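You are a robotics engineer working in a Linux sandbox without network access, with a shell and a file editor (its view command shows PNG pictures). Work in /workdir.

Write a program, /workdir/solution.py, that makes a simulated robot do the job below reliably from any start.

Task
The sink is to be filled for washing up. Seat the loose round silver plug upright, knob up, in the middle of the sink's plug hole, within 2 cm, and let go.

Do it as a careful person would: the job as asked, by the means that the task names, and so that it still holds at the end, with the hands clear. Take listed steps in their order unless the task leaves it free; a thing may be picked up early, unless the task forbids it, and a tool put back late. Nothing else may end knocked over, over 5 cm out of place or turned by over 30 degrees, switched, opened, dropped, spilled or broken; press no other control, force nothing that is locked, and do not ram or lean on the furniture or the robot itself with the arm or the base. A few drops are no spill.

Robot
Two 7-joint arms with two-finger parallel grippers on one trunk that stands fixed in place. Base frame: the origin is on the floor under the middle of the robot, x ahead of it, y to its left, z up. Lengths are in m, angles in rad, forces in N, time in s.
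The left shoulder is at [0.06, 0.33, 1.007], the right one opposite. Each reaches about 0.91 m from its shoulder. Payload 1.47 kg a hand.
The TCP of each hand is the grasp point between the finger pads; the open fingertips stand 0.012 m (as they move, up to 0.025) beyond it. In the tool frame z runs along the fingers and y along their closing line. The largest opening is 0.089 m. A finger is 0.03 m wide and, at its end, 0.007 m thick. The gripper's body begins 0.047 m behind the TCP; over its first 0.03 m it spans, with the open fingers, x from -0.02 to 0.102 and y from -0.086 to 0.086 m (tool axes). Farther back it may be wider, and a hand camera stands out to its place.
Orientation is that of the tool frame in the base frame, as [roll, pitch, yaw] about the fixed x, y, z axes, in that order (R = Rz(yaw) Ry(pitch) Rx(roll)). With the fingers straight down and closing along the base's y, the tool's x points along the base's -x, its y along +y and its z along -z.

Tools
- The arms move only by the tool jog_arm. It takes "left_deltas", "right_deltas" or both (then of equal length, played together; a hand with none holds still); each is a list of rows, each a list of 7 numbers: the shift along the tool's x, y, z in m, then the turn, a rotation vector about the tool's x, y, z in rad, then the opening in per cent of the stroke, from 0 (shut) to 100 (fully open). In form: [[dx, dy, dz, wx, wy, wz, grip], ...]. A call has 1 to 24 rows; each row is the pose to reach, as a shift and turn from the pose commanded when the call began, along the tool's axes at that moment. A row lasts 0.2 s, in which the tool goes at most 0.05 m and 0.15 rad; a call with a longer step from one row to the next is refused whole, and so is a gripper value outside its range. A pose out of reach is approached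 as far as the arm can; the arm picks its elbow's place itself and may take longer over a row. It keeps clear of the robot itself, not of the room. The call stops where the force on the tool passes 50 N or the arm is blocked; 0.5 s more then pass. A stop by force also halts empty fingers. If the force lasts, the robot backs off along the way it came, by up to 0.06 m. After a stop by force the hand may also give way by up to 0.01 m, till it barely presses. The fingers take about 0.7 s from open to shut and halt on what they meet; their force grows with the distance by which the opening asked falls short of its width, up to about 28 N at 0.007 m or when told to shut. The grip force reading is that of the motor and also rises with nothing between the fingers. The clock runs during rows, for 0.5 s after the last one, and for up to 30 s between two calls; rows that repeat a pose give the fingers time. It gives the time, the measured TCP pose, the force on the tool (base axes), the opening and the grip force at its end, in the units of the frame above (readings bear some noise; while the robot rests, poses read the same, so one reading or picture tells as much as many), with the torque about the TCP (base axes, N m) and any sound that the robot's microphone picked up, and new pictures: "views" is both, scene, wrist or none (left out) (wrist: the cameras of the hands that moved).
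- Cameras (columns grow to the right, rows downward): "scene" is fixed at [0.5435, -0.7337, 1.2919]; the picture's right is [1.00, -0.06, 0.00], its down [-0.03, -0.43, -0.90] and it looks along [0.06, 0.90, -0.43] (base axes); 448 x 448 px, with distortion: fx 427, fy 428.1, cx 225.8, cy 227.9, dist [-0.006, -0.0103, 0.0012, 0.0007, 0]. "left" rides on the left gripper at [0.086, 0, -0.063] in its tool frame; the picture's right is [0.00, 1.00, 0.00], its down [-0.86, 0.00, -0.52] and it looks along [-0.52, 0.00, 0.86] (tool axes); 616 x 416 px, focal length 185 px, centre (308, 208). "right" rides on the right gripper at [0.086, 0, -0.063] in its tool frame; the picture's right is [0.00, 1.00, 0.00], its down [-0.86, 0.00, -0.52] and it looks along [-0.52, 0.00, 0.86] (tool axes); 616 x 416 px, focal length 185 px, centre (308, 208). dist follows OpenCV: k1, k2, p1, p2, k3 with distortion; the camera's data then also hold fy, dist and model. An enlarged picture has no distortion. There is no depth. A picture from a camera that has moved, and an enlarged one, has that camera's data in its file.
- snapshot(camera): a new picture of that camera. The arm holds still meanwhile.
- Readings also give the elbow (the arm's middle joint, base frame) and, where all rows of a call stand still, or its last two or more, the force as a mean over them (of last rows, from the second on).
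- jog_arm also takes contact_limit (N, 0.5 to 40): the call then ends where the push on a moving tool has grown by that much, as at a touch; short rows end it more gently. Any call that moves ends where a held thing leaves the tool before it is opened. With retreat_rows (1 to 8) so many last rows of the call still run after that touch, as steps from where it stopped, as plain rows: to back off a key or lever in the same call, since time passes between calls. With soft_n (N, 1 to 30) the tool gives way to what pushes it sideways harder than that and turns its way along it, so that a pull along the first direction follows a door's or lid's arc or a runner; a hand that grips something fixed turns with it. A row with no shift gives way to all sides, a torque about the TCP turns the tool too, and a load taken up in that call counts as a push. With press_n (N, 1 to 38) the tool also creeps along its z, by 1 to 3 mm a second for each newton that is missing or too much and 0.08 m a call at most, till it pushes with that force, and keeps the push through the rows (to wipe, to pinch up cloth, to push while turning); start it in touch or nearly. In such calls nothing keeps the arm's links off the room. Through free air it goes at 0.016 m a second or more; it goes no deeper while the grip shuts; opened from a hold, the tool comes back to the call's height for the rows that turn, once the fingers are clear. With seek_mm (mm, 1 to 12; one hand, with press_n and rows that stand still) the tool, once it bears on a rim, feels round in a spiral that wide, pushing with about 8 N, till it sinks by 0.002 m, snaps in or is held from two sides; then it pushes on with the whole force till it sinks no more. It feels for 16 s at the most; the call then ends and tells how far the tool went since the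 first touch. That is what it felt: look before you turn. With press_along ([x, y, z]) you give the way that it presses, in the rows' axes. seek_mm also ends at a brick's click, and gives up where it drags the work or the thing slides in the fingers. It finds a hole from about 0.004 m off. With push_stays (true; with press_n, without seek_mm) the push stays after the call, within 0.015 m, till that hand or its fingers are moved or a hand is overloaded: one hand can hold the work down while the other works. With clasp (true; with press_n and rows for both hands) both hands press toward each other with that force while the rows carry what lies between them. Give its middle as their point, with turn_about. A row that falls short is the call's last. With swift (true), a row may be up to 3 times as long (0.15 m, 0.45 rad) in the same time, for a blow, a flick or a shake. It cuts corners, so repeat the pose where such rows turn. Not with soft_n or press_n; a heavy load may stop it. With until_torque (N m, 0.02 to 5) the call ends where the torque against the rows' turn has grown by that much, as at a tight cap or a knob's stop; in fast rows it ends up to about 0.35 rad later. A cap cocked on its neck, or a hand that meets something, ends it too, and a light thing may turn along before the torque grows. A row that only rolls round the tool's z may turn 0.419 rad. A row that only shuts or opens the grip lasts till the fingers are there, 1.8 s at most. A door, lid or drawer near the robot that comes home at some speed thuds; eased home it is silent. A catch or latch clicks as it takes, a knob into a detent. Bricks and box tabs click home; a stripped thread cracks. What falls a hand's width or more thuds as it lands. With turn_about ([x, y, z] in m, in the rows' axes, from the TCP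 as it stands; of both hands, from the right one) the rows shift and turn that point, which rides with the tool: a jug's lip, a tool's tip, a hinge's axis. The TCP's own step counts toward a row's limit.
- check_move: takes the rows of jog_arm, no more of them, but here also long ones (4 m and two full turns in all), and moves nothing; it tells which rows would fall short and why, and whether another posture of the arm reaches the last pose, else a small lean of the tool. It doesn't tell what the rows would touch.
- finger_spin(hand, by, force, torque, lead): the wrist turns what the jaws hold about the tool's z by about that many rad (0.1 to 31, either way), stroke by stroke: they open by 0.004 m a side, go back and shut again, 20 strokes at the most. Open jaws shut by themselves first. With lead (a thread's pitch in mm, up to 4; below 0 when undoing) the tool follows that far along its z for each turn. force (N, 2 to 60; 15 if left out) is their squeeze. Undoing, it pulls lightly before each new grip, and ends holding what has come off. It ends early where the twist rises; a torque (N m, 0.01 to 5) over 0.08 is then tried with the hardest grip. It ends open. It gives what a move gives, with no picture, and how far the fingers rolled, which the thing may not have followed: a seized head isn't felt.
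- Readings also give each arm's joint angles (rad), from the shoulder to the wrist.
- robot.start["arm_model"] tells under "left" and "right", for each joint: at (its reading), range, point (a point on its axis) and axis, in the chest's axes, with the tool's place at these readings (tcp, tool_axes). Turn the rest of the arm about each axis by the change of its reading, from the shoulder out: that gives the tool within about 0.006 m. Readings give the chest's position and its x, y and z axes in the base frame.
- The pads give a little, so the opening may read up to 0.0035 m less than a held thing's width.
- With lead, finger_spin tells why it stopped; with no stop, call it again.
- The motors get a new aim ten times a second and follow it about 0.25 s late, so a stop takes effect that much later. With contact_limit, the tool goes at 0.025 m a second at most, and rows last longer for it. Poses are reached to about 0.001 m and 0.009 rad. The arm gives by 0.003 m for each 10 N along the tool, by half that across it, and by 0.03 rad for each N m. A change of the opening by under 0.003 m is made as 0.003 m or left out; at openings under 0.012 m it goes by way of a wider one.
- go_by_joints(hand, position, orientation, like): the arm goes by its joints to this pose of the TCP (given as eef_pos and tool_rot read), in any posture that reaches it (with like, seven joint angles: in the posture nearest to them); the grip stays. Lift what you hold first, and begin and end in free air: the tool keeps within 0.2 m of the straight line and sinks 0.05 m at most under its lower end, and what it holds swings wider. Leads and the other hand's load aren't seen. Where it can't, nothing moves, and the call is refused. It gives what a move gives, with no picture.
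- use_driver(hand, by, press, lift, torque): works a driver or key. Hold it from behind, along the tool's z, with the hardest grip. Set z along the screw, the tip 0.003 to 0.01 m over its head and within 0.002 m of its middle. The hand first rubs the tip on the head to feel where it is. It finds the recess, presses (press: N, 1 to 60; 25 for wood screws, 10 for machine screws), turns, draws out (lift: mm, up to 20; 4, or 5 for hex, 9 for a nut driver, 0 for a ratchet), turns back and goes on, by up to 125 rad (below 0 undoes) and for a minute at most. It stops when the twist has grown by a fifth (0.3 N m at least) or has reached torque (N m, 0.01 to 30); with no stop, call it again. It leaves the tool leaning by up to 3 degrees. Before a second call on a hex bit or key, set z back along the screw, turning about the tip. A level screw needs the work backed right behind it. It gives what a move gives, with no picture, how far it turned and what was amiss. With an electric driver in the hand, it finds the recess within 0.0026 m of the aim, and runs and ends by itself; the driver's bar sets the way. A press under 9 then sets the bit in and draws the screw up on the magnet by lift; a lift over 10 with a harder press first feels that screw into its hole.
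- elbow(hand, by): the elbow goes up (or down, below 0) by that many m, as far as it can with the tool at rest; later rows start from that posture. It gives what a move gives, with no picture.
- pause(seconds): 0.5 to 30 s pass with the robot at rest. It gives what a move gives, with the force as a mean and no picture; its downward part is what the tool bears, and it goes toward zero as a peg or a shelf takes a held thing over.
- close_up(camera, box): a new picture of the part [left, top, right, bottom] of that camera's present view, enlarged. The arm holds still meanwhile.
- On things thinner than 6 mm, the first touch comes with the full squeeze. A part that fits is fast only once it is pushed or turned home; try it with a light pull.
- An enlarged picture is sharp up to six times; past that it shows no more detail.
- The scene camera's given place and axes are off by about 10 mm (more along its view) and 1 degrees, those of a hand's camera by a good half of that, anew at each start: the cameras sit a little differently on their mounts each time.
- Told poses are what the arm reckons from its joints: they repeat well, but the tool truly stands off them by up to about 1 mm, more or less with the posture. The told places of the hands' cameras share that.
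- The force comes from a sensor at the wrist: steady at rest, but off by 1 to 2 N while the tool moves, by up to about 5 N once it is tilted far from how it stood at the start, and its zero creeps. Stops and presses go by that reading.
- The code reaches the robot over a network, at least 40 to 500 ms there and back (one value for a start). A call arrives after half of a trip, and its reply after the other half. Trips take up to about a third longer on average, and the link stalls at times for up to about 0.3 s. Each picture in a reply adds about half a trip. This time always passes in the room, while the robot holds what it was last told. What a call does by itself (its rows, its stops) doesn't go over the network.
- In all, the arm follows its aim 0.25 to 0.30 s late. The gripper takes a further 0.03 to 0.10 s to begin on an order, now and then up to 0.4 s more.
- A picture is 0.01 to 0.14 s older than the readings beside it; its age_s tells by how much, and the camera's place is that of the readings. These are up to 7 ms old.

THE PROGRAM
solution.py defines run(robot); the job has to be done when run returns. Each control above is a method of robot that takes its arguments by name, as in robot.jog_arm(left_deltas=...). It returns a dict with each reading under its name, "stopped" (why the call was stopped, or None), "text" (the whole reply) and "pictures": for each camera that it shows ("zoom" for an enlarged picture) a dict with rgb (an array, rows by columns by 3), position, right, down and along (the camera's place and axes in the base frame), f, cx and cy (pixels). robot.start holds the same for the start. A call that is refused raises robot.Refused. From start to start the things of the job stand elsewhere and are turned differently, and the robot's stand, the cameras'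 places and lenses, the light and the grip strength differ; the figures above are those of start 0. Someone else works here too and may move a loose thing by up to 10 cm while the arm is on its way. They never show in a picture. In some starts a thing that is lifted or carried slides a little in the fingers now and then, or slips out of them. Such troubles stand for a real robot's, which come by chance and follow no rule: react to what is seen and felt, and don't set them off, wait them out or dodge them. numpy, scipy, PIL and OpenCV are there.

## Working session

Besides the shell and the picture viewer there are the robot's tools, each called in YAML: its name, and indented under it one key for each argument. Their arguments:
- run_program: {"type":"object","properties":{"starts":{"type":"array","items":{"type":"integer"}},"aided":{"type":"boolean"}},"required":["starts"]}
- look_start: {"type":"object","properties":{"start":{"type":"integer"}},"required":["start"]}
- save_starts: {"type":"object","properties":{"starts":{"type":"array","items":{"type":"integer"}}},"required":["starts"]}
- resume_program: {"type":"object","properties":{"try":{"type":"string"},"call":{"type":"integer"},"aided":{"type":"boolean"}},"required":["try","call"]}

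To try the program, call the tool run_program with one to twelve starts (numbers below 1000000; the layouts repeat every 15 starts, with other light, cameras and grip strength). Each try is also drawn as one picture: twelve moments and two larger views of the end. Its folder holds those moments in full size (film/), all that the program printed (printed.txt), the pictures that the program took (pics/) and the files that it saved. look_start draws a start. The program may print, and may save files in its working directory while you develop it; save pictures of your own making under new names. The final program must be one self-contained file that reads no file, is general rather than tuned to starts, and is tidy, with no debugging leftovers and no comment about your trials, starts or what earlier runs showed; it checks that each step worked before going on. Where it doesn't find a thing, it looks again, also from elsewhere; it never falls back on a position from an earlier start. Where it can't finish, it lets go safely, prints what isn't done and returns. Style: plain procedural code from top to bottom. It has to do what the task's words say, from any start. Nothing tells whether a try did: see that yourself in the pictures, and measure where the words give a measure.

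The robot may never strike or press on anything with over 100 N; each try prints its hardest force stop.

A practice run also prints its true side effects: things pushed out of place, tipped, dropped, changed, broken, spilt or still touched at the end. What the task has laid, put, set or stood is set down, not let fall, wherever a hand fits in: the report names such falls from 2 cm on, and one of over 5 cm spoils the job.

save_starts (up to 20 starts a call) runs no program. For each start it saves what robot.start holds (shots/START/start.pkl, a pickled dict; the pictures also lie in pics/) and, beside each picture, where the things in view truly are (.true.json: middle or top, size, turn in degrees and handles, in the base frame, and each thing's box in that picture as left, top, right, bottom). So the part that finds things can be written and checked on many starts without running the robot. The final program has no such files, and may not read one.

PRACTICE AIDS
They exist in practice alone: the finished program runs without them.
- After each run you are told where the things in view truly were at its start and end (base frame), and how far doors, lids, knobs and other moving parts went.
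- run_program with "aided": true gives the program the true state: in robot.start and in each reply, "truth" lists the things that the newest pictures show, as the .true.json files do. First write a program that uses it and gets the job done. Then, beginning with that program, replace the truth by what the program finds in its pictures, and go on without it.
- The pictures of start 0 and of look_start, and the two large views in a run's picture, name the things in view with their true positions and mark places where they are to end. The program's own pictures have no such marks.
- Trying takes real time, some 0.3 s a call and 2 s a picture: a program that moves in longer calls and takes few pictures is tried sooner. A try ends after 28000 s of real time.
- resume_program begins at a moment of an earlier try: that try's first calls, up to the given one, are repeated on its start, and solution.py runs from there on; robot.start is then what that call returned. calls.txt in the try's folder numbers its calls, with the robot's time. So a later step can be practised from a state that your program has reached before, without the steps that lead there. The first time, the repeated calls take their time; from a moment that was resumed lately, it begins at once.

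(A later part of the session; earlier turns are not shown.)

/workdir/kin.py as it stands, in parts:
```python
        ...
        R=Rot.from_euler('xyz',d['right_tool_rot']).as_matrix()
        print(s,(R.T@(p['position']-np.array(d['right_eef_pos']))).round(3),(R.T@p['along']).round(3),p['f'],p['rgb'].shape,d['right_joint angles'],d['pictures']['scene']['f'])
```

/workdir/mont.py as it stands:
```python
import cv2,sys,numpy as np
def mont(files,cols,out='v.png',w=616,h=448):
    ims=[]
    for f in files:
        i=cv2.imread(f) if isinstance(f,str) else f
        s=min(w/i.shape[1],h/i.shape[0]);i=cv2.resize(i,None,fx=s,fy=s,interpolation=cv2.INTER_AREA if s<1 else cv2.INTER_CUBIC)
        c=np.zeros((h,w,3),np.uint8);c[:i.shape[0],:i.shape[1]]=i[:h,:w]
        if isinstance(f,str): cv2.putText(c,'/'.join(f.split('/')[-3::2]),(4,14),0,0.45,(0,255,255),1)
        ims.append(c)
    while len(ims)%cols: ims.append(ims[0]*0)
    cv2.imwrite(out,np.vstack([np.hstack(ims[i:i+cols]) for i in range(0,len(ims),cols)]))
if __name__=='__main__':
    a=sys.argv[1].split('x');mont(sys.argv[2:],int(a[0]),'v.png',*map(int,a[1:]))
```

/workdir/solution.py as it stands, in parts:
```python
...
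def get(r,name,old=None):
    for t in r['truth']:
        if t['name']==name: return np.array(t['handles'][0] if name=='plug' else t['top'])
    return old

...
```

run_program:
  starts: [0,1,2,3,4,5,6,7]
  aided: true

```text
start 0: the program ran to its end; ended at 59 s after 32 calls; force stops 0; side effects: none; picture: runs/005_start0/film.png
truly, at the start (base frame, m): plug middle [0.655, 0.069, 0.925], turned 0.0 degrees; kitchen sink plug hole top [0.823, -0.225, 0.74], turned -90.0 degrees; microwave door middle [0.708, 0.556, 0.991], turned to 0.0 degrees (shut 0.0, open 100.0); microwave power dial middle [0.68, 0.326, 1.044], turned to 180.0 degrees (shut 0.0, open 180.0); microwave timer dial middle [0.68, 0.326, 0.947], turned to -0.0 degrees (shut 0.0, open 300.0)
truly, at the end (base frame, m): plug middle [0.823, -0.226, 0.755], turned -26.0 degrees; kitchen sink plug hole top [0.823, -0.225, 0.74], turned -90.0 degrees; microwave door middle [0.708, 0.556, 0.991], turned to 0.0 degrees (shut 0.0, open 100.0); tub of dish soap middle [0.745, -0.605, 0.932], turned 0.0 degrees; microwave power dial middle [0.68, 0.326, 1.044], turned to 180.0 degrees (shut 0.0, open 180.0); microwave timer dial middle [0.68, 0.326, 0.947], turned to -0.0 degrees (shut 0.0, open 300.0)
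truly, parts that move: microwave door turns from 0 (shut) to 100 (open) degrees: 0 at the start, 0 to 0 on the way, 0 at the end; microwave power dial turns from 0 (shut) to 180 (open) degrees: 180 at the start, 180 to 180 on the way, 180 at the end; microwave timer dial turns from 0 (shut) to 300 (open) degrees: -0 at the start, -0 to -0 on the way, -0 at the end; tap lever turns from 0 (shut) to 40 (open) degrees: 0 at the start, 0 to 0 on the way, 0 at the end
tilt 12.5 touch at [ 0.0003 -0.0001 -0.0053]
held at [-0.0031  0.0001  0.0148] [0.0204, 0.0204, 0.0204, 0.0204] [3]
seat at [ 0.0004 -0.0004  0.0208]

start 1: the program ran to its end; ended at 65 s after 33 calls; force stops 0; side effects: none; picture: runs/005_start1/film.png
truly, at the start (base frame, m): plug middle [0.655, 0.019, 0.925], turned 0.0 degrees; kitchen sink plug hole top [0.823, -0.275, 0.74], turned -90.0 degrees; microwave power dial middle [0.68, 0.276, 1.044], turned to 180.0 degrees (shut 0.0, open 180.0); microwave timer dial middle [0.68, 0.276, 0.947], turned to -0.0 degrees (shut 0.0, open 300.0)
truly, at the end (base frame, m): plug middle [0.823, -0.275, 0.754], turned -30.0 degrees; kitchen sink plug hole top [0.823, -0.275, 0.74], turned -90.0 degrees; tap spout middle [0.989, -0.342, 1.182], turned to 60.0 degrees (shut 0.0, open 60.0); microwave power dial middle [0.68, 0.276, 1.044], turned to 180.0 degrees (shut 0.0, open 180.0); microwave door middle [0.708, 0.506, 0.991], turned to 0.0 degrees (shut 0.0, open 100.0); microwave timer dial middle [0.68, 0.276, 0.947], turned to -0.0 degrees (shut 0.0, open 300.0)
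truly, parts that move: microwave power dial turns from 0 (shut) to 180 (open) degrees: 180 at the start, 180 to 180 on the way, 180 at the end; microwave timer dial turns from 0 (shut) to 300 (open) degrees: -0 at the start, -0 to -0 on the way, -0 at the end; microwave door turns from 0 (shut) to 100 (open) degrees: 0 at the start, 0 to 0 on the way, 0 at the end; tap spout turns from 0 (shut) to 60 (open) degrees: 60 at the start, 60 to 60 on the way, 60 at the end
tilt 11.0 touch at [-0.0002  0.0003 -0.0041]
held at [-0.0036  0.0002  0.0161] [0.0204, 0.0204, 0.02, 0.02] [1]
seat at [ 0.0009 -0.0001  0.0215]

start 2: the program ran to its end; ended at 66 s after 45 calls; force stops 0; side effects: none; picture: runs/005_start2/film.png
truly, at the start (base frame, m): plug middle [0.655, 0.069, 0.925], turned 0.0 degrees; kitchen sink plug hole top [0.823, -0.225, 0.74], turned -90.0 degrees; microwave power dial middle [0.68, 0.326, 1.044], turned to 180.0 degrees (shut 0.0, open 180.0); microwave timer dial middle [0.68, 0.326, 0.947], turned to -0.0 degrees (shut 0.0, open 300.0)
truly, at the end (base frame, m): plug middle [0.823, -0.225, 0.754], turned -28.0 degrees; kitchen sink plug hole top [0.823, -0.225, 0.74], turned -90.0 degrees; tap spout middle [0.989, -0.292, 1.182], turned to 60.0 degrees (shut 0.0, open 60.0); tub of dish soap middle [0.747, -0.605, 0.932], turned 0.0 degrees; microwave door middle [0.708, 0.556, 0.991], turned to 0.0 degrees (shut 0.0, open 100.0)
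truly, parts that move: microwave power dial turns from 0 (shut) to 180 (open) degrees: 180 at the start, 180 to 180 on the way, 180 at the end; microwave timer dial turns from 0 (shut) to 300 (open) degrees: -0 at the start, -0 to -0 on the way, -0 at the end; microwave door turns from 0 (shut) to 100 (open) degrees: 0 at the start, 0 to 0 on the way, 0 at the end; tap spout turns from 0 (shut) to 60 (open) degrees: 60 at the start, 60 to 60 on the way, 60 at the end; tap lever turns from 0 (shut) to 40 (open) degrees: 0 at the start, 0 to 0 on the way, 0 at the end
tilt 12.5 touch at [-0.0004  0.0004 -0.0055]
lost in lift stopped in row 5 (right hand): the held thing left the tool; the commanded pose is now the measured one
again: plug [{'name': 'plug', 'centre': [0.653, 0.072, 0.925], 'size': [0.068, 0.068, 0.027], 'yaw': -3.0, 'tilt': 3, 'foot_top_z': [0.91, 0.94], 'handles': [[0.653, 0.072, 0.934]]}]
tilt 12.5 touch at [ 0.      0.     -0.0057]
held at [-0.0047  0.0004  0.0239] [0.02, 0.02, 0.02, 0.02] [0]
seat at [0.0006 0.0003 0.0291]

start 3: the program ran to its end; ended at 62 s after 32 calls; force stops 0; side effects: none; picture: runs/005_start3/film.png
truly, at the start (base frame, m): plug middle [0.655, 0.019, 0.925], turned 0.0 degrees; kitchen sink plug hole top [0.823, -0.275, 0.74], turned -90.0 degrees; microwave door middle [0.708, 0.506, 0.991], turned to 0.0 degrees (shut 0.0, open 100.0); microwave power dial middle [0.68, 0.276, 1.044], turned to 180.0 degrees (shut 0.0, open 180.0); microwave timer dial middle [0.68, 0.276, 0.947], turned to -0.0 degrees (shut 0.0, open 300.0)
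truly, at the end (base frame, m): plug middle [0.823, -0.275, 0.755], turned -32.0 degrees; kitchen sink plug hole top [0.823, -0.275, 0.74], turned -90.0 degrees; tap lever middle [1.028, -0.335, 0.982], turned to 0.0 degrees (shut 0.0, open 40.0); tap spout middle [0.989, -0.342, 1.182], turned to 60.0 degrees (shut 0.0, open 60.0); microwave door middle [0.708, 0.506, 0.991], turned to 0.0 degrees (shut 0.0, open 100.0); microwave power dial middle [0.68, 0.276, 1.044], turned to 180.0 degrees (shut 0.0, open 180.0); microwave timer dial middle [0.68, 0.276, 0.947], turned to -0.0 degrees (shut 0.0, open 300.0)
truly, parts that move: microwave door turns from 0 (shut) to 100 (open) degrees: 0 at the start, 0 to 0 on the way, 0 at the end; microwave power dial turns from 0 (shut) to 180 (open) degrees: 180 at the start, 180 to 180 on the way, 180 at the end; microwave timer dial turns from 0 (shut) to 300 (open) degrees: -0 at the start, -0 to -0 on the way, -0 at the end; tap spout turns from 0 (shut) to 60 (open) degrees: 60 at the start, 60 to 60 on the way, 60 at the end; tap lever turns from 0 (shut) to 40 (open) degrees: 0 at the start, 0 to 0 on the way, 0 at the end
tilt 11.0 touch at [ 0.      0.0004 -0.0059]
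held at [-0.0039 -0.0003  0.0208] [0.0204, 0.0204, 0.0199, 0.0199] [0]
seat at [ 0.0004 -0.0003  0.0269]

start 4: the program ran to its end; ended at 57 s after 33 calls; force stops 0; side effects: none; picture: runs/005_start4/film.png
truly, at the start (base frame, m): plug middle [0.655, 0.019, 0.925], turned 0.0 degrees; kitchen sink plug hole top [0.823, -0.275, 0.74], turned -90.0 degrees; microwave power dial middle [0.68, 0.276, 1.044], turned to 180.0 degrees (shut 0.0, open 180.0); microwave timer dial middle [0.68, 0.276, 0.947], turned to -0.0 degrees (shut 0.0, open 300.0)
truly, at the end (base frame, m): plug middle [0.823, -0.275, 0.755], turned -28.0 degrees; kitchen sink plug hole top [0.823, -0.275, 0.74], turned -90.0 degrees; tap spout middle [0.989, -0.342, 1.182], turned to 60.0 degrees (shut 0.0, open 60.0); tub of dish soap middle [0.896, -0.655, 0.932], turned 0.0 degrees; microwave door middle [0.708, 0.506, 0.991], turned to 0.0 degrees (shut 0.0, open 100.0); microwave timer dial middle [0.68, 0.276, 0.947], turned to -0.0 degrees (shut 0.0, open 300.0)
truly, parts that move: microwave power dial turns from 0 (shut) to 180 (open) degrees: 180 at the start, 180 to 180 on the way, 180 at the end; microwave timer dial turns from 0 (shut) to 300 (open) degrees: -0 at the start, -0 to -0 on the way, -0 at the end; microwave door turns from 0 (shut) to 100 (open) degrees: 0 at the start, 0 to 0 on the way, 0 at the end; tap spout turns from 0 (shut) to 60 (open) degrees: 60 at the start, 60 to 60 on the way, 60 at the end; tap lever turns from 0 (shut) to 40 (open) degrees: 0 at the start, 0 to 0 on the way, 0 at the end
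tilt 11.0 touch at [ 0.0001  0.     -0.0053]
held at [-0.0028 -0.0004  0.0145] [0.0205, 0.0205, 0.0205, 0.0205] [2]
seat at [ 0.0001 -0.0006  0.0202]

start 5: the program ran to its end; ended at 58 s after 32 calls; force stops 0; side effects: none; picture: runs/005_start5/film.png
truly, at the start (base frame, m): plug middle [0.705, 0.069, 0.925], turned 0.0 degrees; kitchen sink plug hole top [0.873, -0.225, 0.74], turned -90.0 degrees; microwave door middle [0.758, 0.556, 0.991], turned to 0.0 degrees (shut 0.0, open 100.0); microwave power dial middle [0.73, 0.326, 1.044], turned to 180.0 degrees (shut 0.0, open 180.0)
truly, at the end (base frame, m): plug middle [0.874, -0.225, 0.755], turned -25.0 degrees; kitchen sink plug hole top [0.873, -0.225, 0.74], turned -90.0 degrees; tap lever middle [1.078, -0.285, 0.982], turned to 0.0 degrees (shut 0.0, open 40.0); tap spout middle [1.039, -0.292, 1.182], turned to 60.0 degrees (shut 0.0, open 60.0); microwave door middle [0.758, 0.556, 0.991], turned to 0.0 degrees (shut 0.0, open 100.0); microwave power dial middle [0.73, 0.326, 1.044], turned to 180.0 degrees (shut 0.0, open 180.0)
truly, parts that move: microwave door turns from 0 (shut) to 100 (open) degrees: 0 at the start, 0 to 0 on the way, 0 at the end; microwave power dial turns from 0 (shut) to 180 (open) degrees: 180 at the start, 180 to 180 on the way, 180 at the end; tap lever turns from 0 (shut) to 40 (open) degrees: 0 at the start, 0 to 0 on the way, 0 at the end; tap spout turns from 0 (shut) to 60 (open) degrees: 60 at the start, 60 to 60 on the way, 60 at the end; microwave timer dial turns from 0 (shut) to 300 (open) degrees: -0 at the start, -0 to -0 on the way, -0 at the end
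tilt 25.0 touch at [-0.0001 -0.0005 -0.0031]
held at [-0.0025  0.      0.0166] [0.0205, 0.0205, 0.0205, 0.0205] [3]
seat at [0.0008 0.0001 0.0226]

start 6: the program ran to its end; ended at 68 s after 33 calls; force stops 0; side effects: none; picture: runs/005_start6/film.png
truly, at the start (base frame, m): plug middle [0.655, 0.069, 0.925], turned 0.0 degrees; kitchen sink plug hole top [0.823, -0.225, 0.74], turned -90.0 degrees; microwave power dial middle [0.68, 0.326, 1.044], turned to 180.0 degrees (shut 0.0, open 180.0)
truly, at the end (base frame, m): plug middle [0.823, -0.225, 0.755], turned -26.0 degrees; kitchen sink plug hole top [0.823, -0.225, 0.74], turned -90.0 degrees; tap spout middle [0.989, -0.292, 1.182], turned to 60.0 degrees (shut 0.0, open 60.0); microwave power dial middle [0.68, 0.326, 1.044], turned to 180.0 degrees (shut 0.0, open 180.0); tub of dish soap middle [0.851, -0.605, 0.932], turned 0.0 degrees; microwave timer dial middle [0.68, 0.326, 0.947], turned to -0.0 degrees (shut 0.0, open 300.0); microwave door middle [0.708, 0.556, 0.991], turned to 0.0 degrees (shut 0.0, open 100.0)
truly, parts that move: microwave power dial turns from 0 (shut) to 180 (open) degrees: 180 at the start, 180 to 180 on the way, 180 at the end; microwave timer dial turns from 0 (shut) to 300 (open) degrees: -0 at the start, -0 to -0 on the way, -0 at the end; microwave door turns from 0 (shut) to 100 (open) degrees: 0 at the start, 0 to 0 on the way, 0 at the end; tap spout turns from 0 (shut) to 60 (open) degrees: 60 at the start, 60 to 60 on the way, 60 at the end; tap lever turns from 0 (shut) to 40 (open) degrees: 0 at the start, 0 to 0 on the way, 0 at the end
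tilt 12.5 touch at [ 0.0004  0.0004 -0.0054]
held at [-0.0023 -0.0002  0.0144] [0.0204, 0.0204, 0.0204, 0.0204] [2]
seat at [ 0.0007 -0.0001  0.0201]

start 7: the program ran to its end; ended at 62 s after 32 calls; force stops 0; side effects: none; picture: runs/005_start7/film.png
truly, at the start (base frame, m): plug middle [0.655, 0.069, 0.925], turned 0.0 degrees; kitchen sink plug hole top [0.823, -0.225, 0.74], turned -90.0 degrees; microwave door middle [0.708, 0.556, 0.991], turned to 0.0 degrees (shut 0.0, open 100.0); microwave power dial middle [0.68, 0.326, 1.044], turned to 180.0 degrees (shut 0.0, open 180.0); microwave timer dial middle [0.68, 0.326, 0.947], turned to -0.0 degrees (shut 0.0, open 300.0)
truly, at the end (base frame, m): plug middle [0.823, -0.225, 0.754], turned -27.0 degrees; kitchen sink plug hole top [0.823, -0.225, 0.74], turned -90.0 degrees; tap lever middle [1.028, -0.285, 0.982], turned to 0.0 degrees (shut 0.0, open 40.0); tap spout middle [0.989, -0.292, 1.182], turned to 60.0 degrees (shut 0.0, open 60.0); microwave door middle [0.708, 0.556, 0.991], turned to 0.0 degrees (shut 0.0, open 100.0)
truly, parts that move: microwave door turns from 0 (shut) to 100 (open) degrees: 0 at the start, 0 to 0 on the way, 0 at the end; microwave power dial turns from 0 (shut) to 180 (open) degrees: 180 at the start, 180 to 180 on the way, 180 at the end; microwave timer dial turns from 0 (shut) to 300 (open) degrees: -0 at the start, -0 to -0 on the way, -0 at the end; tap spout turns from 0 (shut) to 60 (open) degrees: 60 at the start, 60 to 60 on the way, 60 at the end; tap lever turns from 0 (shut) to 40 (open) degrees: 0 at the start, 0 to 0 on the way, 0 at the end
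tilt 12.5 touch at [ 0.0003 -0.0003 -0.0044]
held at [-0.0032 -0.0001  0.0171] [0.0205, 0.0205, 0.0201, 0.0201] [2]
seat at [ 0.0007 -0.0003  0.0225]
```

```bash
cd /workdir; cat > slide.py <<'E'
import pickle,sys,numpy as np
from scipy.spatial.transform import Rotation as Rot
for d in sys.argv[1:]:
    L=pickle.load(open(d+'/log.pkl','rb'));out=[]
    for tag,r in L:
        if tag in('shut','lift','zheld','over','down','zheld2','down2','seat'):
            s=f"{tag}@{r.get('t')}"
            if 'right_width' in r: s+=f" w{r['right_width']*1000:.1f} g{r['right_grip_force']}"
            if r.get('pictures') and 'right_eef_pos' in r:
                for t in r['truth']:
                    if t['name']=='plug':
                        R=Rot.from_euler('xyz',r['right_tool_rot']).as_matrix()
                        s+=' '+str((R.T@(np.array(t['handles'][0])-r['right_eef_pos'])*1000).round(0)[[0,2]])
            if not tag.startswith('z'): out.append(s)
    print(d,' | '.join(out))
E
python3 slide.py runs/004_* runs/005_*; python3 -c "
import pickle
L=pickle.load(open('/workdir/runs/005_start2/log.pkl','rb'))
for t,r in L:
    if t=='zhole1': print(r.keys(),r['text'])
"; grep -h -E "^(cal|flip|survey)" runs/005_start[05]/log.txt | cut -c1-260; grep -h "out of reach" runs/005_*/log.txt | cut -c1-330
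```

```text
runs/004_start1 shut@33.3 w20.9 g28.2 [-2. 17.] | lift@35.9 w0.0 g22.5 [-10.  56.] | over@40.2 w0.0 g22.5 [-108.   36.] | down@43.4 w0.0 g23.0 [-125. -109.] | down2@45.3 w0.0 g22.6 [-114. -164.] | seat@51.1 w0.0 g22.9 [-109. -190.]
runs/004_start8 shut@27.9 w20.4 g26.0 [-2. 18.] | lift@29.5 w20.4 g25.7 [-2. 18.] | over@33.1 w20.0 g25.9 [-2. 18.] | down@35.8 w20.0 g25.7 [-2. 19.] | down2@37.3 w20.0 g26.4 [-2. 19.] | seat@41.0 w20.0 g26.4 [-3. 18.]
runs/005_start0 shut@36.9 w20.4 g28.0 | lift@38.8 w20.4 g27.4 [-3. 15.] | over@42.8 w20.4 g27.8 [-3. 14.] | down@45.8 w20.4 g27.9 [-3. 15.] | down2@48.2 w20.4 g27.6 | seat@51.7 w20.4 g28.2
runs/005_start1 shut@41.4 w20.4 g28.1 | lift@43.4 w20.4 g27.6 [-3. 15.] | over@47.5 w20.0 g27.8 [-3. 16.] | down@50.5 w20.0 g27.7 [-4. 16.] | down2@53.1 w20.0 g27.8 | seat@56.6 w20.0 g27.7
runs/005_start2 shut@31.9 w20.5 g26.7 | lift@33.4 w0.0 g21.9 [-10.  51.] | shut@47.6 w20.0 g26.6 | lift@49.4 w20.0 g26.7 [-2. 14.] | over@52.6 w20.0 g26.9 [-4. 24.] | down@55.5 w20.0 g27.2 [-5. 24.] | down2@57.3 w20.0 g27.3 | seat@59.5 w20.0 g26.7
runs/005_start3 shut@39.3 w20.4 g28.0 | lift@41.2 w20.4 g28.0 [-3. 14.] | over@45.6 w19.9 g27.5 [-4. 21.] | down@48.7 w19.9 g28.2 [-4. 21.] | down2@51.2 w19.9 g27.8 | seat@53.9 w19.9 g28.1
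runs/005_start4 shut@36.6 w20.5 g27.9 | lift@38.4 w20.5 g27.7 [-3. 15.] | over@41.8 w20.5 g28.1 [-3. 15.] | down@44.5 w20.5 g28.7 [-3. 15.] | down2@46.6 w20.5 g27.7 | seat@50.1 w20.5 g27.9
runs/005_start5 shut@35.2 w20.5 g24.9 | lift@37.1 w20.5 g25.1 [-2. 17.] | over@41.0 w20.5 g25.0 [-2. 18.] | down@44.0 w20.5 g24.2 [-3. 17.] | down2@46.4 w20.5 g24.6 | seat@49.7 w20.5 g24.7
runs/005_start6 shut@43.0 w20.4 g28.2 | lift@45.1 w20.4 g27.9 [-3. 15.] | over@49.4 w20.4 g27.1 [-2. 14.] | down@52.6 w20.4 g28.4 [-2. 14.] | down2@55.4 w20.1 g27.3 | seat@59.2 w20.1 g27.7
runs/005_start7 shut@39.1 w20.5 g24.1 | lift@41.1 w20.5 g23.6 [-3. 15.] | over@45.0 w20.1 g23.6 [-3. 17.] | down@48.2 w20.1 g24.3 [-3. 17.] | down2@50.8 w20.1 g23.8 | seat@54.5 w20.1 g23.9
dict_keys(['stopped', 'text', '5.09 times; it has an f, cx and cy of its own', 'truth', 'pictures']) 5.09 times; it has an f, cx and cy of its own
flip 3.4 [0.4501, -0.2005, 1.1498] [-3.14, 0.0, 1.567] F [-0.1, -0.2, 0.1] w 0.0888 0.1 q [0.857, -0.215, -0.456, 1.717, -0.094, 1.62, -1.159] el [0.0669, -0.3581, 1.3029] None [] 
survey 6.5 [0.6203, -0.119, 1.101] [-3.14, -0.539, 0.302] F [0.4, 0.0, 0.3] w 0.0888 0.0 q [0.75, 0.014, -0.384, 1.854, -0.038, 0.737, 0.087] el [0.1121, -0.308, 1.299] None [] [([0.655, 0.069, 0.925], 3)]
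cal0 10.6 [0.7431, -0.1748, 0.9794] [3.14, -0.353, -0.799] F [0.0, -0.2, 0.0] w 0.0888 0.0 q [0.625, 0.785, -0.553, 1.042, 0.08, 1.213, 1.028] el [0.2701, -0.2131, 1.1832] None [] [([0.655, 0.069, 0.925], 3)]
cal1 14.1 [0.7025, -0.2257, 0.9804] [-3.14, -0.899, 0.1] F [0.0, 0.2, 0.6] w 0.0888 0.2 q [0.457, 0.267, -0.356, 2.145, -0.304, -0.162, 0.38] el [0.1798, -0.2921, 1.277] None [] [([0.655, 0.069, 0.925], 3)]
cal2 17.1 [0.6933, -0.2238, 0.9599] [-3.141, -0.101, 0.1] F [0.2, 0.1, -0.2] w 0.0888 0.0 q [0.115, 0.525, 0.073, 1.374, -0.049, 1.143, 0.096] el [0.251, -0.3041, 1.2339] None [] [([0.655, 0.069, 0.925], 3)]
cal3 20.5 [0.7429, -0.2657, 0.9803] [3.136, -0.354, 1.0] F [0.1, 0.2, 0.3] w 0.0888 0.1 q [-0.201, 0.625, 0.311, 1.243, 0.119, 1.089, -1.009] el [0.2711, -0.356, 1.215] None [] [([0.655, 0.069, 0.925], 3)]
flip 3.4 [0.4501, -0.2002, 1.1502] [3.142, 0.004, 1.573] F [0.0, 0.0, 0.1] w 0.0888 0.1 q [0.833, -0.211, -0.433, 1.716, -0.091, 1.621, -1.168] el [0.0662, -0.3561, 1.303] None [] 
survey 6.4 [0.6203, -0.1197, 1.1006] [-3.14, -0.541, 0.297] F [0.4, 0.3, 0.3] w 0.0888 0.0 q [0.73, 0.014, -0.363, 1.855, -0.045, 0.735, 0.094] el [0.112, -0.309, 1.2989] None [] [([0.705, 0.069, 0.925], 3)]
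cal0 10.5 [0.7838, -0.1736, 0.9834] [-3.135, -0.353, -0.749] F [-0.2, -0.2, -0.5] w 0.0888 0.1 q [0.398, 1.129, -0.499, 0.363, 0.162, 1.484, 0.97] el [0.332, -0.2429, 1.091] None ['right hand out of reach, approached as far as the arm can: row 9 (row 9: the ar
cal1 13.9 [0.7524, -0.2228, 0.9833] [3.14, -0.906, 0.105] F [0.0, 0.7, 0.1] w 0.0888 0.0 q [0.297, 0.393, -0.171, 1.948, -0.124, -0.099, 0.194] el [0.2161, -0.292, 1.2581] None [] [([0.705, 0.069, 0.925], 3)]
cal2 16.9 [0.7433, -0.226, 0.959] [3.141, -0.098, 0.094] F [0.1, 0.1, 0.4] w 0.0888 0.0 q [0.152, 0.764, 0.003, 0.986, -0.009, 1.293, 0.061] el [0.2979, -0.294, 1.182] None [] [([0.705, 0.069, 0.925], 3)]
cal3 20.2 [0.7938, -0.2657, 0.98] [3.141, -0.351, 1.005] F [0.1, -0.2, 0.4] w 0.0888 0.0 q [-0.099, 0.951, 0.264, 0.681, 0.077, 1.326, -0.983] el [0.328, -0.343, 1.1361] None [] [([0.705, 0.069, 0.925], 3)]
cal0 10.5 [0.7838, -0.1736, 0.9834] [-3.135, -0.353, -0.749] F [-0.2, -0.2, -0.5] w 0.0888 0.1 q [0.398, 1.129, -0.499, 0.363, 0.162, 1.484, 0.97] el [0.332, -0.2429, 1.091] None ['right hand out of reach, approached as far as the arm can: row 9 (row 9: the arm is stretched; short by 0.011 m and 0.052 rad)'] [([0.705, 0.069, 0.9
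```

```bash
cd /workdir; cat > show.py <<'E'
import pickle,sys,cv2,numpy as np
from mont import mont
tags=sys.argv[1].split(',');ims=[]
for d in sys.argv[2:]:
    L=pickle.load(open(d+'/log.pkl','rb'))
    for t in tags:
        r=[r for tag,r in L if tag==t][0];p=list(r['pictures'].values())[0]
        ims.append(np.ascontiguousarray(p['rgb'][...,::-1]))
mont(ims,len(tags),'v.png',1848//len(tags),int(1848//len(tags)*416/616))
E
python3 show.py survey,zhole0,zhole2,zplug0,zhover,zend2 runs/005_start{0,2,3,5,6,7}
```

```text
(no output)
```

View /workdir/v.png

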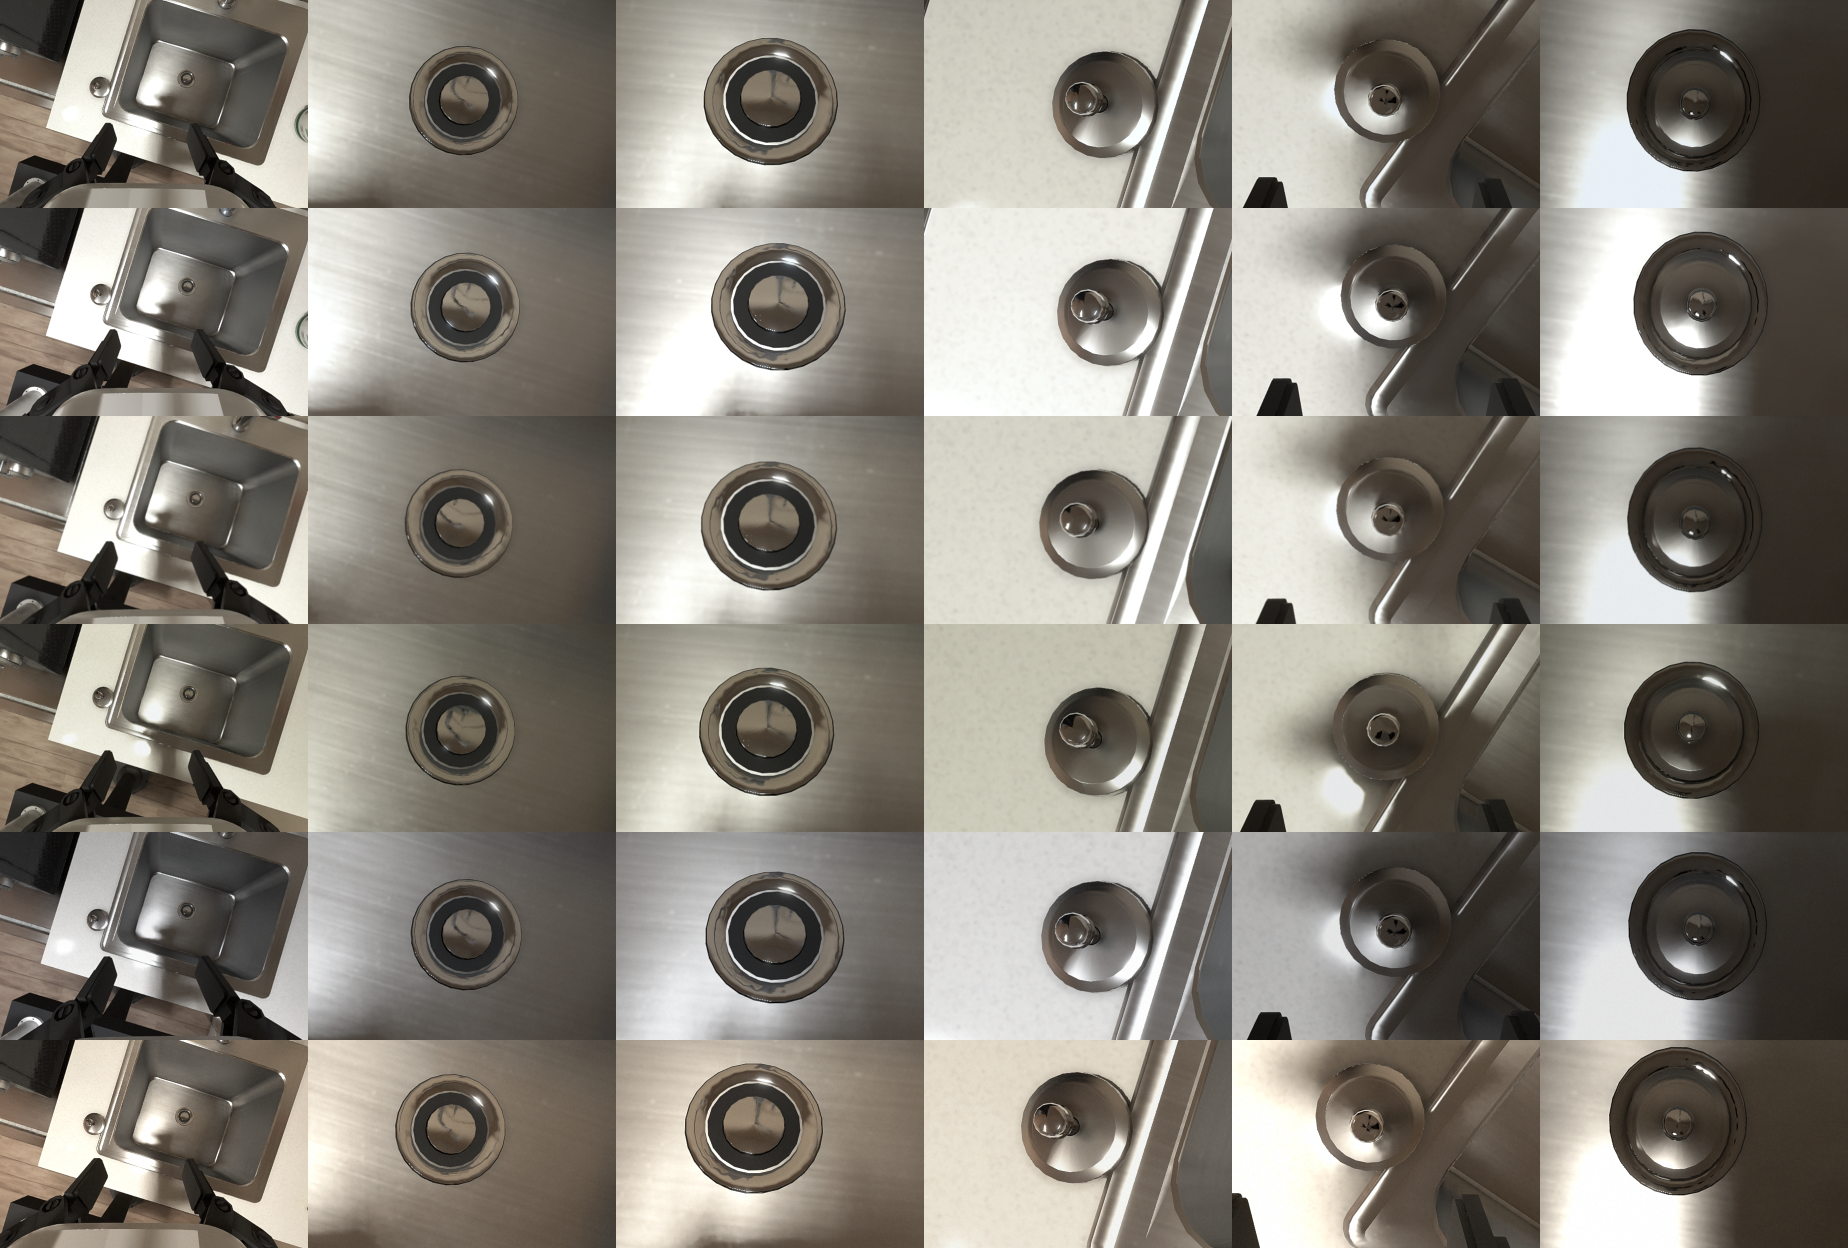

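```bash
cd /workdir; cat > vis.py <<'E'
import numpy as np, cv2
from scipy.ndimage import map_coordinates
ANG=np.linspace(0,2*np.pi,72,endpoint=False)
CIRCLE=np.stack([np.cos(ANG),np.sin(ANG),0*ANG],1)
def project(pic,p):
    d=p-pic['position'];z=d@pic['along']
    return (pic['cx']-0.5+pic['f']*(d@pic['right'])/z)+1j*(pic['cy']-0.5+pic['f']*(d@pic['down'])/z)
def ray(pic,u):
    return pic['along']+(u.real+0.5-pic['cx'])/pic['f']*pic['right']+(u.imag+0.5-pic['cy'])/pic['f']*pic['down']
def edge_field(pic,sigma=1.0,g0=0.02):
    g=cv2.GaussianBlur(np.log(pic['rgb'].astype(np.float32).mean(2)+20),(0,0),sigma)
    gy,gx=np.gradient(g);c=gx+1j*gy
    return c*c/(np.abs(c)**2+g0**2)
def blur(f,s): return cv2.GaussianBlur(f.real,(0,0),s)+1j*cv2.GaussianBlur(f.imag,(0,0),s)
def ring_scores(pic,field,rings,centres):
    out=[]
    for rad,h in rings:
        u=project(pic,centres[:,None]+rad*CIRCLE+[0,0,h])
        t=np.roll(u,1,1)-np.roll(u,-1,1)
        v=map_coordinates(field,[u.imag,u.real],order=1)
        out.append(-(v*np.conj(t/abs(t))**2).real.mean(1))
    return np.array(out)
def fit(pic,rings,guess,spread=0.012,field=None):
    if field is None: field=edge_field(pic)
    best=np.array(guess,float);sight=best-pic['position'];dist=sight@pic['along']
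    g=np.mgrid[-5:6,-5:6,-3:4].reshape(3,-1).T
    step=spread/5
    while step>0.0001:
        axes=np.array([pic['right'],pic['down'],sight/0.05])*step
        c=best+g@axes
        s=ring_scores(pic,blur(field,max(0.7,0.5*step*pic['f']/dist)),rings,c)
        k=s.mean(0).argmax();best=c[k];step/=2.5
    return best,s[:,k]
E
cat > prof.py <<'E'
import pickle,glob
from vis import *
from mont import mont
def truth(r,n):
    for t in r['truth']:
        if t['name']==n: return np.array(t.get('centre',t.get('top')))
ims=[]
for tag,name,r0,h in(('zhole3','kitchen sink plug hole',[(0.044,0),(0.029,0),(0.021,0)],0),('zhover','plug',[(0.034,0),(0.027,0.002)],-0.007)):
  P=[]
  for d in sorted(glob.glob('runs/005*')):
    L=pickle.load(open(d+'/log.pkl','rb'))
    r=[r for t,r in L if t==tag][0];pic=r['pictures']['zoom'];g=truth(r,name)+[0,0,h]
    c,s=fit(pic,r0,g);print(tag,((c-g)*1000).round(1),s.round(2))
    c=pic['position']+(c-pic['position'])*(g[2]-pic['position'][2])/(c[2]-pic['position'][2])
    rs=np.arange(0.004,0.05,0.00025);f=edge_field(pic)
    P.append(ring_scores(pic,f,[(x,0) for x in rs],c[None])[:,0])
    u=project(pic,c+rs[:,None,None]*CIRCLE[np.arange(72)]);im=cv2.remap(pic['rgb'][...,::-1].copy(),u.real.astype('f'),u.imag.astype('f'),1)
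    im=cv2.resize(im,None,fx=2,fy=3)
    bar=np.zeros((im.shape[0],80,3),np.uint8)
    for i,v in enumerate(P[-1]):
        cv2.line(bar,(0,3*i+1),(int(max(v,0)*79),3*i+1),(0,255,0),3)
        if i%20==4: cv2.putText(bar,f'{rs[i]*1000:.0f}',(55,3*i+5),0,0.4,(255,255,255))
    ims.append(np.hstack([im,bar]))
cv2.imwrite('v.png',np.vstack([np.hstack(ims[:8]),np.hstack(ims[8:])]))
E
time python3 prof.py
```

```text
zhole3 [-0.7  1.1  7.5] [0.94 0.87 0.21]
zhole3 [ 17.2   9.5 -14.3] [0.43 0.49 0.07]
zhole3 [ 1.2 -2.1  6.7] [0.92 0.87 0.24]
zhole3 [-2.4  0.2  9.5] [0.92 0.94 0.23]
zhole3 [-6.4 -4.5  1. ] [0.91 0.79 0.27]
zhole3 [-3.4  2.5 10.5] [0.92 0.88 0.2 ]
zhole3 [ 2.7 -0.9 15.9] [0.92 0.86 0.13]
zhole3 [ 8.4 11.3 13.6] [0.78 0.87 0.11]
zhover [-0.   1.4 -8.7] [0.7  0.66]
zhover [ 9.4  9.7 10.2] [0.65 0.59]
zhover [ 4.  -0.9 -8.7] [0.7 0.7]
zhover [-0.4 -0.7 -3.1] [0.69 0.61]
zhover [ -0.5  -5.7 -12.7] [0.63 0.63]
zhover [-1.7  1.1 -3.5] [0.5  0.58]
zhover [5.  0.3 2.3] [0.72 0.65]
zhover [ 3.2 15.1 -3. ] [0.7  0.67]
real	0m2.097s
user	0m2.091s
sys	0m0.137s
```

View /workdir/v.png

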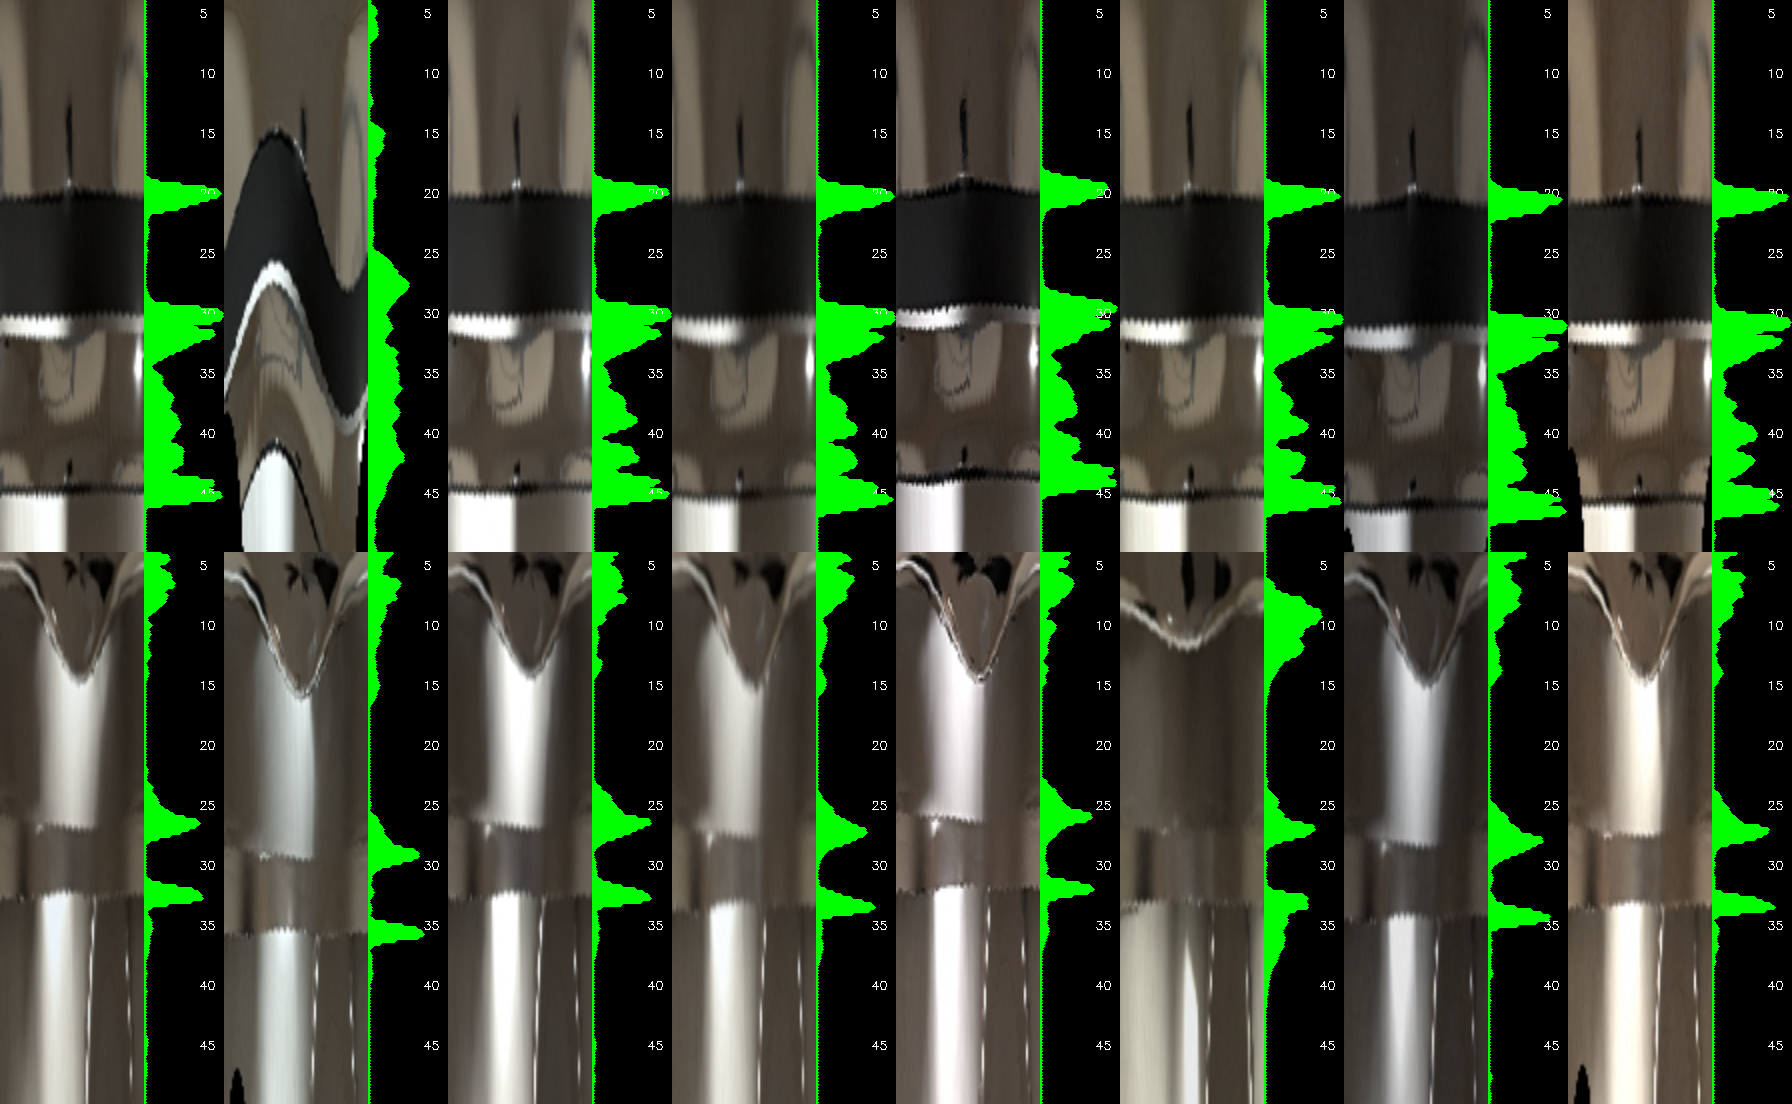

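```bash
cd /workdir; cat > ba.py <<'E'
import pickle,glob,sys,itertools
from vis import *
from scipy.spatial.transform import Rotation as Rot
from scipy.optimize import least_squares
np.set_printoptions(suppress=True,linewidth=200)
DRAIN=[(0.0445,0),(0.030,0),(0.020,0.0005)]
PLUG=[(0.034,-0.016),(0.0277,-0.0135),(0.0098,0.002)]
def truth(r,n):
    for t in r['truth']:
        if t['name']==n: return np.array(t['handles'][0] if n=='plug' else t['top'])
def axes(p): return np.array([p['right'],p['down'],p['along']]).T
def obs(d):
    L=pickle.load(open(d+'/log.pkl','rb'));H=[];P=[]
    for tag,r in L:
        if tag.startswith('zhole'):
            pic=r['pictures']['zoom'];hole=truth(r,'kitchen sink plug hole');c,s=fit(pic,DRAIN,hole,0.025)
            H.append((pic['position'],axes(pic),axes(pic).T@(c-pic['position']),hole,s,tag))
        if tag in('zplug0','zhover','zpre'):
            pic=r['pictures']['zoom'];k=truth(r,'plug');c,s=fit(pic,PLUG,k,0.02 if tag!='zpre' else 0.015)
            P.append((pic['position'],axes(pic),axes(pic).T@(c-pic['position']),k,s,tag))
    return H,P
def world(o,e,sc=1): return o[0]+o[1]@(e[:3]+Rot.from_rotvec(e[3:6]).apply(o[2]*sc))
def calib(H,free=False,sd=0.002,sl=0.0007):
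    def res(x):
        out=[x[:3]/0.006,x[3:6]/0.01,[x[9]/(0.05 if free else 1e-5)]]
        for o in H:
            d=o[1].T@(world(o,x,1+x[9])-x[6:9]);n=o[2]/np.linalg.norm(o[2]);a=d@n
            out.append((d-a*n)/sl+a*n/sd)
        return np.concatenate(out)
    s=least_squares(res,np.r_[np.zeros(6),world(H[0],np.zeros(6)),0],x_scale=0.01)
    return s.x,s.fun[7:]
if __name__=='__main__':
    D={d:obs(d) for d in sorted(glob.glob(sys.argv[1]))}
    pickle.dump(D,open('obs.pkl','wb'))
    for d,(H,P) in D.items():
        x,f=calib(H,True)
        print(d,'e',(x[:3]*1000).round(1),np.degrees(x[3:6]).round(2),'hole err',((x[6:9]-H[0][3])*1000).round(1),'scale',x[9].round(4),'rms',f.std().round(2),np.min([o[4] for o in H],0).round(2))
        print('    ',*[f"{o[5]} {((world(o,x)-o[3])*1000).round(1)} {o[4].round(2)}" for o in P[:3]])
E
python3 ba.py 'runs/005*'
```

```text
runs/005_start0 e [ 3.4  2.  -4.5] [-0.3  -0.39 -0.15] hole err [ 0.  -0.5  0.8] scale 0.0254 rms 0.28 [0.88 0.93 0.82]
     zplug0 [  0.5   4.  -11.8] [0.79 0.48 0.45] zhover [-0.8 -1.8 -6. ] [0.62 0.7  0.78] zpre [-0.6 -1.9 -3.3] [0.64 0.56 0.56]
runs/005_start1 e [ 5.9  6.  15. ] [-0.33 -0.39 -0.35] hole err [ 1.7 -0.3  0.4] scale 0.0322 rms 0.39 [0.67 0.91 0.83]
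     zplug0 [ 0.9 -0.6 -3.3] [0.87 0.46 0.45] zhover [ 1.2 -1.1 -3. ] [0.66 0.63 0.65] zpre [ 1.7 -1.6 -1. ] [0.56 0.59 0.48]
runs/005_start2 e [-2.2  3.9 -4. ] [-0.29 -0.15  0.12] hole err [-0.3 -0.2  0.3] scale 0.0248 rms 0.15 [0.86 0.91 0.81]
     zplug0 [  0.1   3.9 -10.7] [0.84 0.48 0.43] zhover [-0.8 -1.5 -5.7] [0.65 0.72 0.77] zpre [-0.5 -1.7 -3.4] [0.64 0.61 0.59]
runs/005_start3 e [-2.   1.4  0.4] [ 0.3   0.65 -0.1 ] hole err [-0.5 -0.5  0.7] scale 0.019 rms 0.29 [0.83 0.9  0.82]
     zplug0 [ -0.2   2.  -10.6] [0.82 0.58 0.51] zhover [-0.6 -2.1 -4.8] [0.66 0.62 0.62] zpre [-0.3 -2.  -3.9] [0.62 0.62 0.57]
runs/005_start4 e [-4.   3.7 -9.6] [ 0.49  0.22 -0.22] hole err [-0.9 -0.9 -1.9] scale 0.0297 rms 0.3 [0.87 0.88 0.8 ]
     zplug0 [-0.9 -1.5 -5.7] [0.84 0.5  0.46] zhover [-1.1 -3.  -5.7] [0.59 0.62 0.58] zpre [-0.2 -3.  -3.6] [0.63 0.65 0.55]
runs/005_start5 e [-0.2  0.4 -0.6] [0.37 0.31 0.39] hole err [-0.5  0.5  6.7] scale 0.0019 rms 0.27 [0.82 0.88 0.83]
     zplug0 [  3.    6.6 -14. ] [0.69 0.62 0.46] zhover [-0.5 -0.1 -7.6] [0.5  0.59 0.74] zpre [-1.2 -0.2 -4.6] [0.6  0.74 0.66]
runs/005_start6 e [-1.1  3.2  7.2] [-0.06  0.12 -0.07] hole err [-0.8 -1.  -3. ] scale 0.0331 rms 0.19 [0.88 0.91 0.83]
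     zplug0 [ -2.2   3.8 -12.3] [0.67 0.58 0.51] zhover [-0.2 -2.9 -5.3] [0.63 0.68 0.79] zpre [ 0.5 -3.4 -2.9] [0.62 0.61 0.6 ]
runs/005_start7 e [9.5 8.6 1.8] [-0.46  0.36 -0.2 ] hole err [1.5 0.2 0.8] scale 0.0329 rms 0.32 [0.75 0.92 0.83]
     zplug0 [ 1.4  5.5 -8.4] [0.79 0.55 0.44] zhover [ 0.1 -0.5 -4.3] [0.69 0.72 0.7 ] zpre [-0.1 -0.9 -1.7] [0.62 0.54 0.58]
```

```bash
cd /workdir; cat > dims.py <<'E'
from ba import *
D=pickle.load(open('obs.pkl','rb'))
def fixcam(pic,e):
    A=axes(pic);B=A@Rot.from_rotvec(e[3:6]).as_matrix()
    return dict(pic,position=pic['position']+A@e[:3],right=B[:,0],down=B[:,1],along=B[:,2])
views=[]
for d,(H,P) in D.items():
    def res(x): return np.concatenate([x[:3]/0.008,x[3:6]/0.01]+[(world(o,x,1.027)-o[3])/[0.0007,0.0007,0.002] for o in H])
    e=least_squares(res,np.zeros(6),x_scale=0.01).x
    L=pickle.load(open(d+'/log.pkl','rb'))
    for tag,r in L:
        if tag in('zplug0','zhover','zpre','zend','zend2','zhole1','zhole2','zhole3'):
            pic=fixcam(r['pictures']['zoom'],e);k=truth(r,'plug' if 'hole' not in tag else 'kitchen sink plug hole')
            views.append((tag,pic,k,blur(edge_field(pic),0.7)))
sh=np.c_[np.mgrid[-2:2.1:0.4,-2:2.1:0.4].reshape(2,-1).T,np.zeros(121)]/1000
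def scan(tags,rads,hs):
    S=np.zeros((len(hs),len(rads)))
    for t,pic,k,f in views:
        if t in tags:
            for i,h in enumerate(hs): S[i]+=ring_scores(pic,f,[(r/1000,h/1000) for r in rads],k+sh).max(1)
    S/=sum(v[0] in tags for v in views)
    i,j=np.unravel_index(S.argmax(),S.shape);print(tags,'r',rads[j].round(2),'h',hs[i],S.max().round(2),'| best r by h',[(float(h),float(rads[S[i].argmax()].round(2)),float(S[i].max().round(2))) for i,h in enumerate(hs)])
for tags in(('zplug0','zhover','zpre'),('zend','zend2')):
    scan(tags,np.arange(32,35,0.25),np.arange(-20,-11,2))
    scan(tags,np.arange(26,29,0.25),np.arange(-17,-8,2))
    scan(tags,np.arange(8,11.5,0.25),np.arange(-3,6,2))
E
time python3 dims.py
```

```text
('zplug0', 'zhover', 'zpre') r 33.75 h -18 0.68 | best r by h [(-20.0, 34.0, 0.67), (-18.0, 33.75, 0.68), (-16.0, 33.25, 0.64), (-14.0, 33.0, 0.6), (-12.0, 32.75, 0.49)]
('zplug0', 'zhover', 'zpre') r 26.75 h -15 0.62 | best r by h [(-17.0, 27.25, 0.6), (-15.0, 26.75, 0.62), (-13.0, 26.75, 0.62), (-11.0, 26.5, 0.58), (-9.0, 26.25, 0.52)]
('zplug0', 'zhover', 'zpre') r 9.25 h 3 0.78 | best r by h [(-3.0, 9.5, 0.72), (-1.0, 9.25, 0.76), (1.0, 9.5, 0.78), (3.0, 9.25, 0.78), (5.0, 9.25, 0.77)]
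('zend', 'zend2') r 34.25 h -12 0.76 | best r by h [(-20.0, 34.75, 0.72), (-18.0, 34.75, 0.75), (-16.0, 34.75, 0.76), (-14.0, 34.5, 0.76), (-12.0, 34.25, 0.76)]
('zend', 'zend2') r 27.25 h -15 0.66 | best r by h [(-17.0, 27.25, 0.65), (-15.0, 27.25, 0.66), (-13.0, 27.0, 0.66), (-11.0, 26.75, 0.65), (-9.0, 26.5, 0.65)]
('zend', 'zend2') r 8.25 h 5 0.75 | best r by h [(-3.0, 8.5, 0.71), (-1.0, 8.5, 0.75), (1.0, 8.25, 0.75), (3.0, 8.25, 0.75), (5.0, 8.25, 0.75)]
real	0m7.400s
user	0m7.201s
sys	0m0.255s
```

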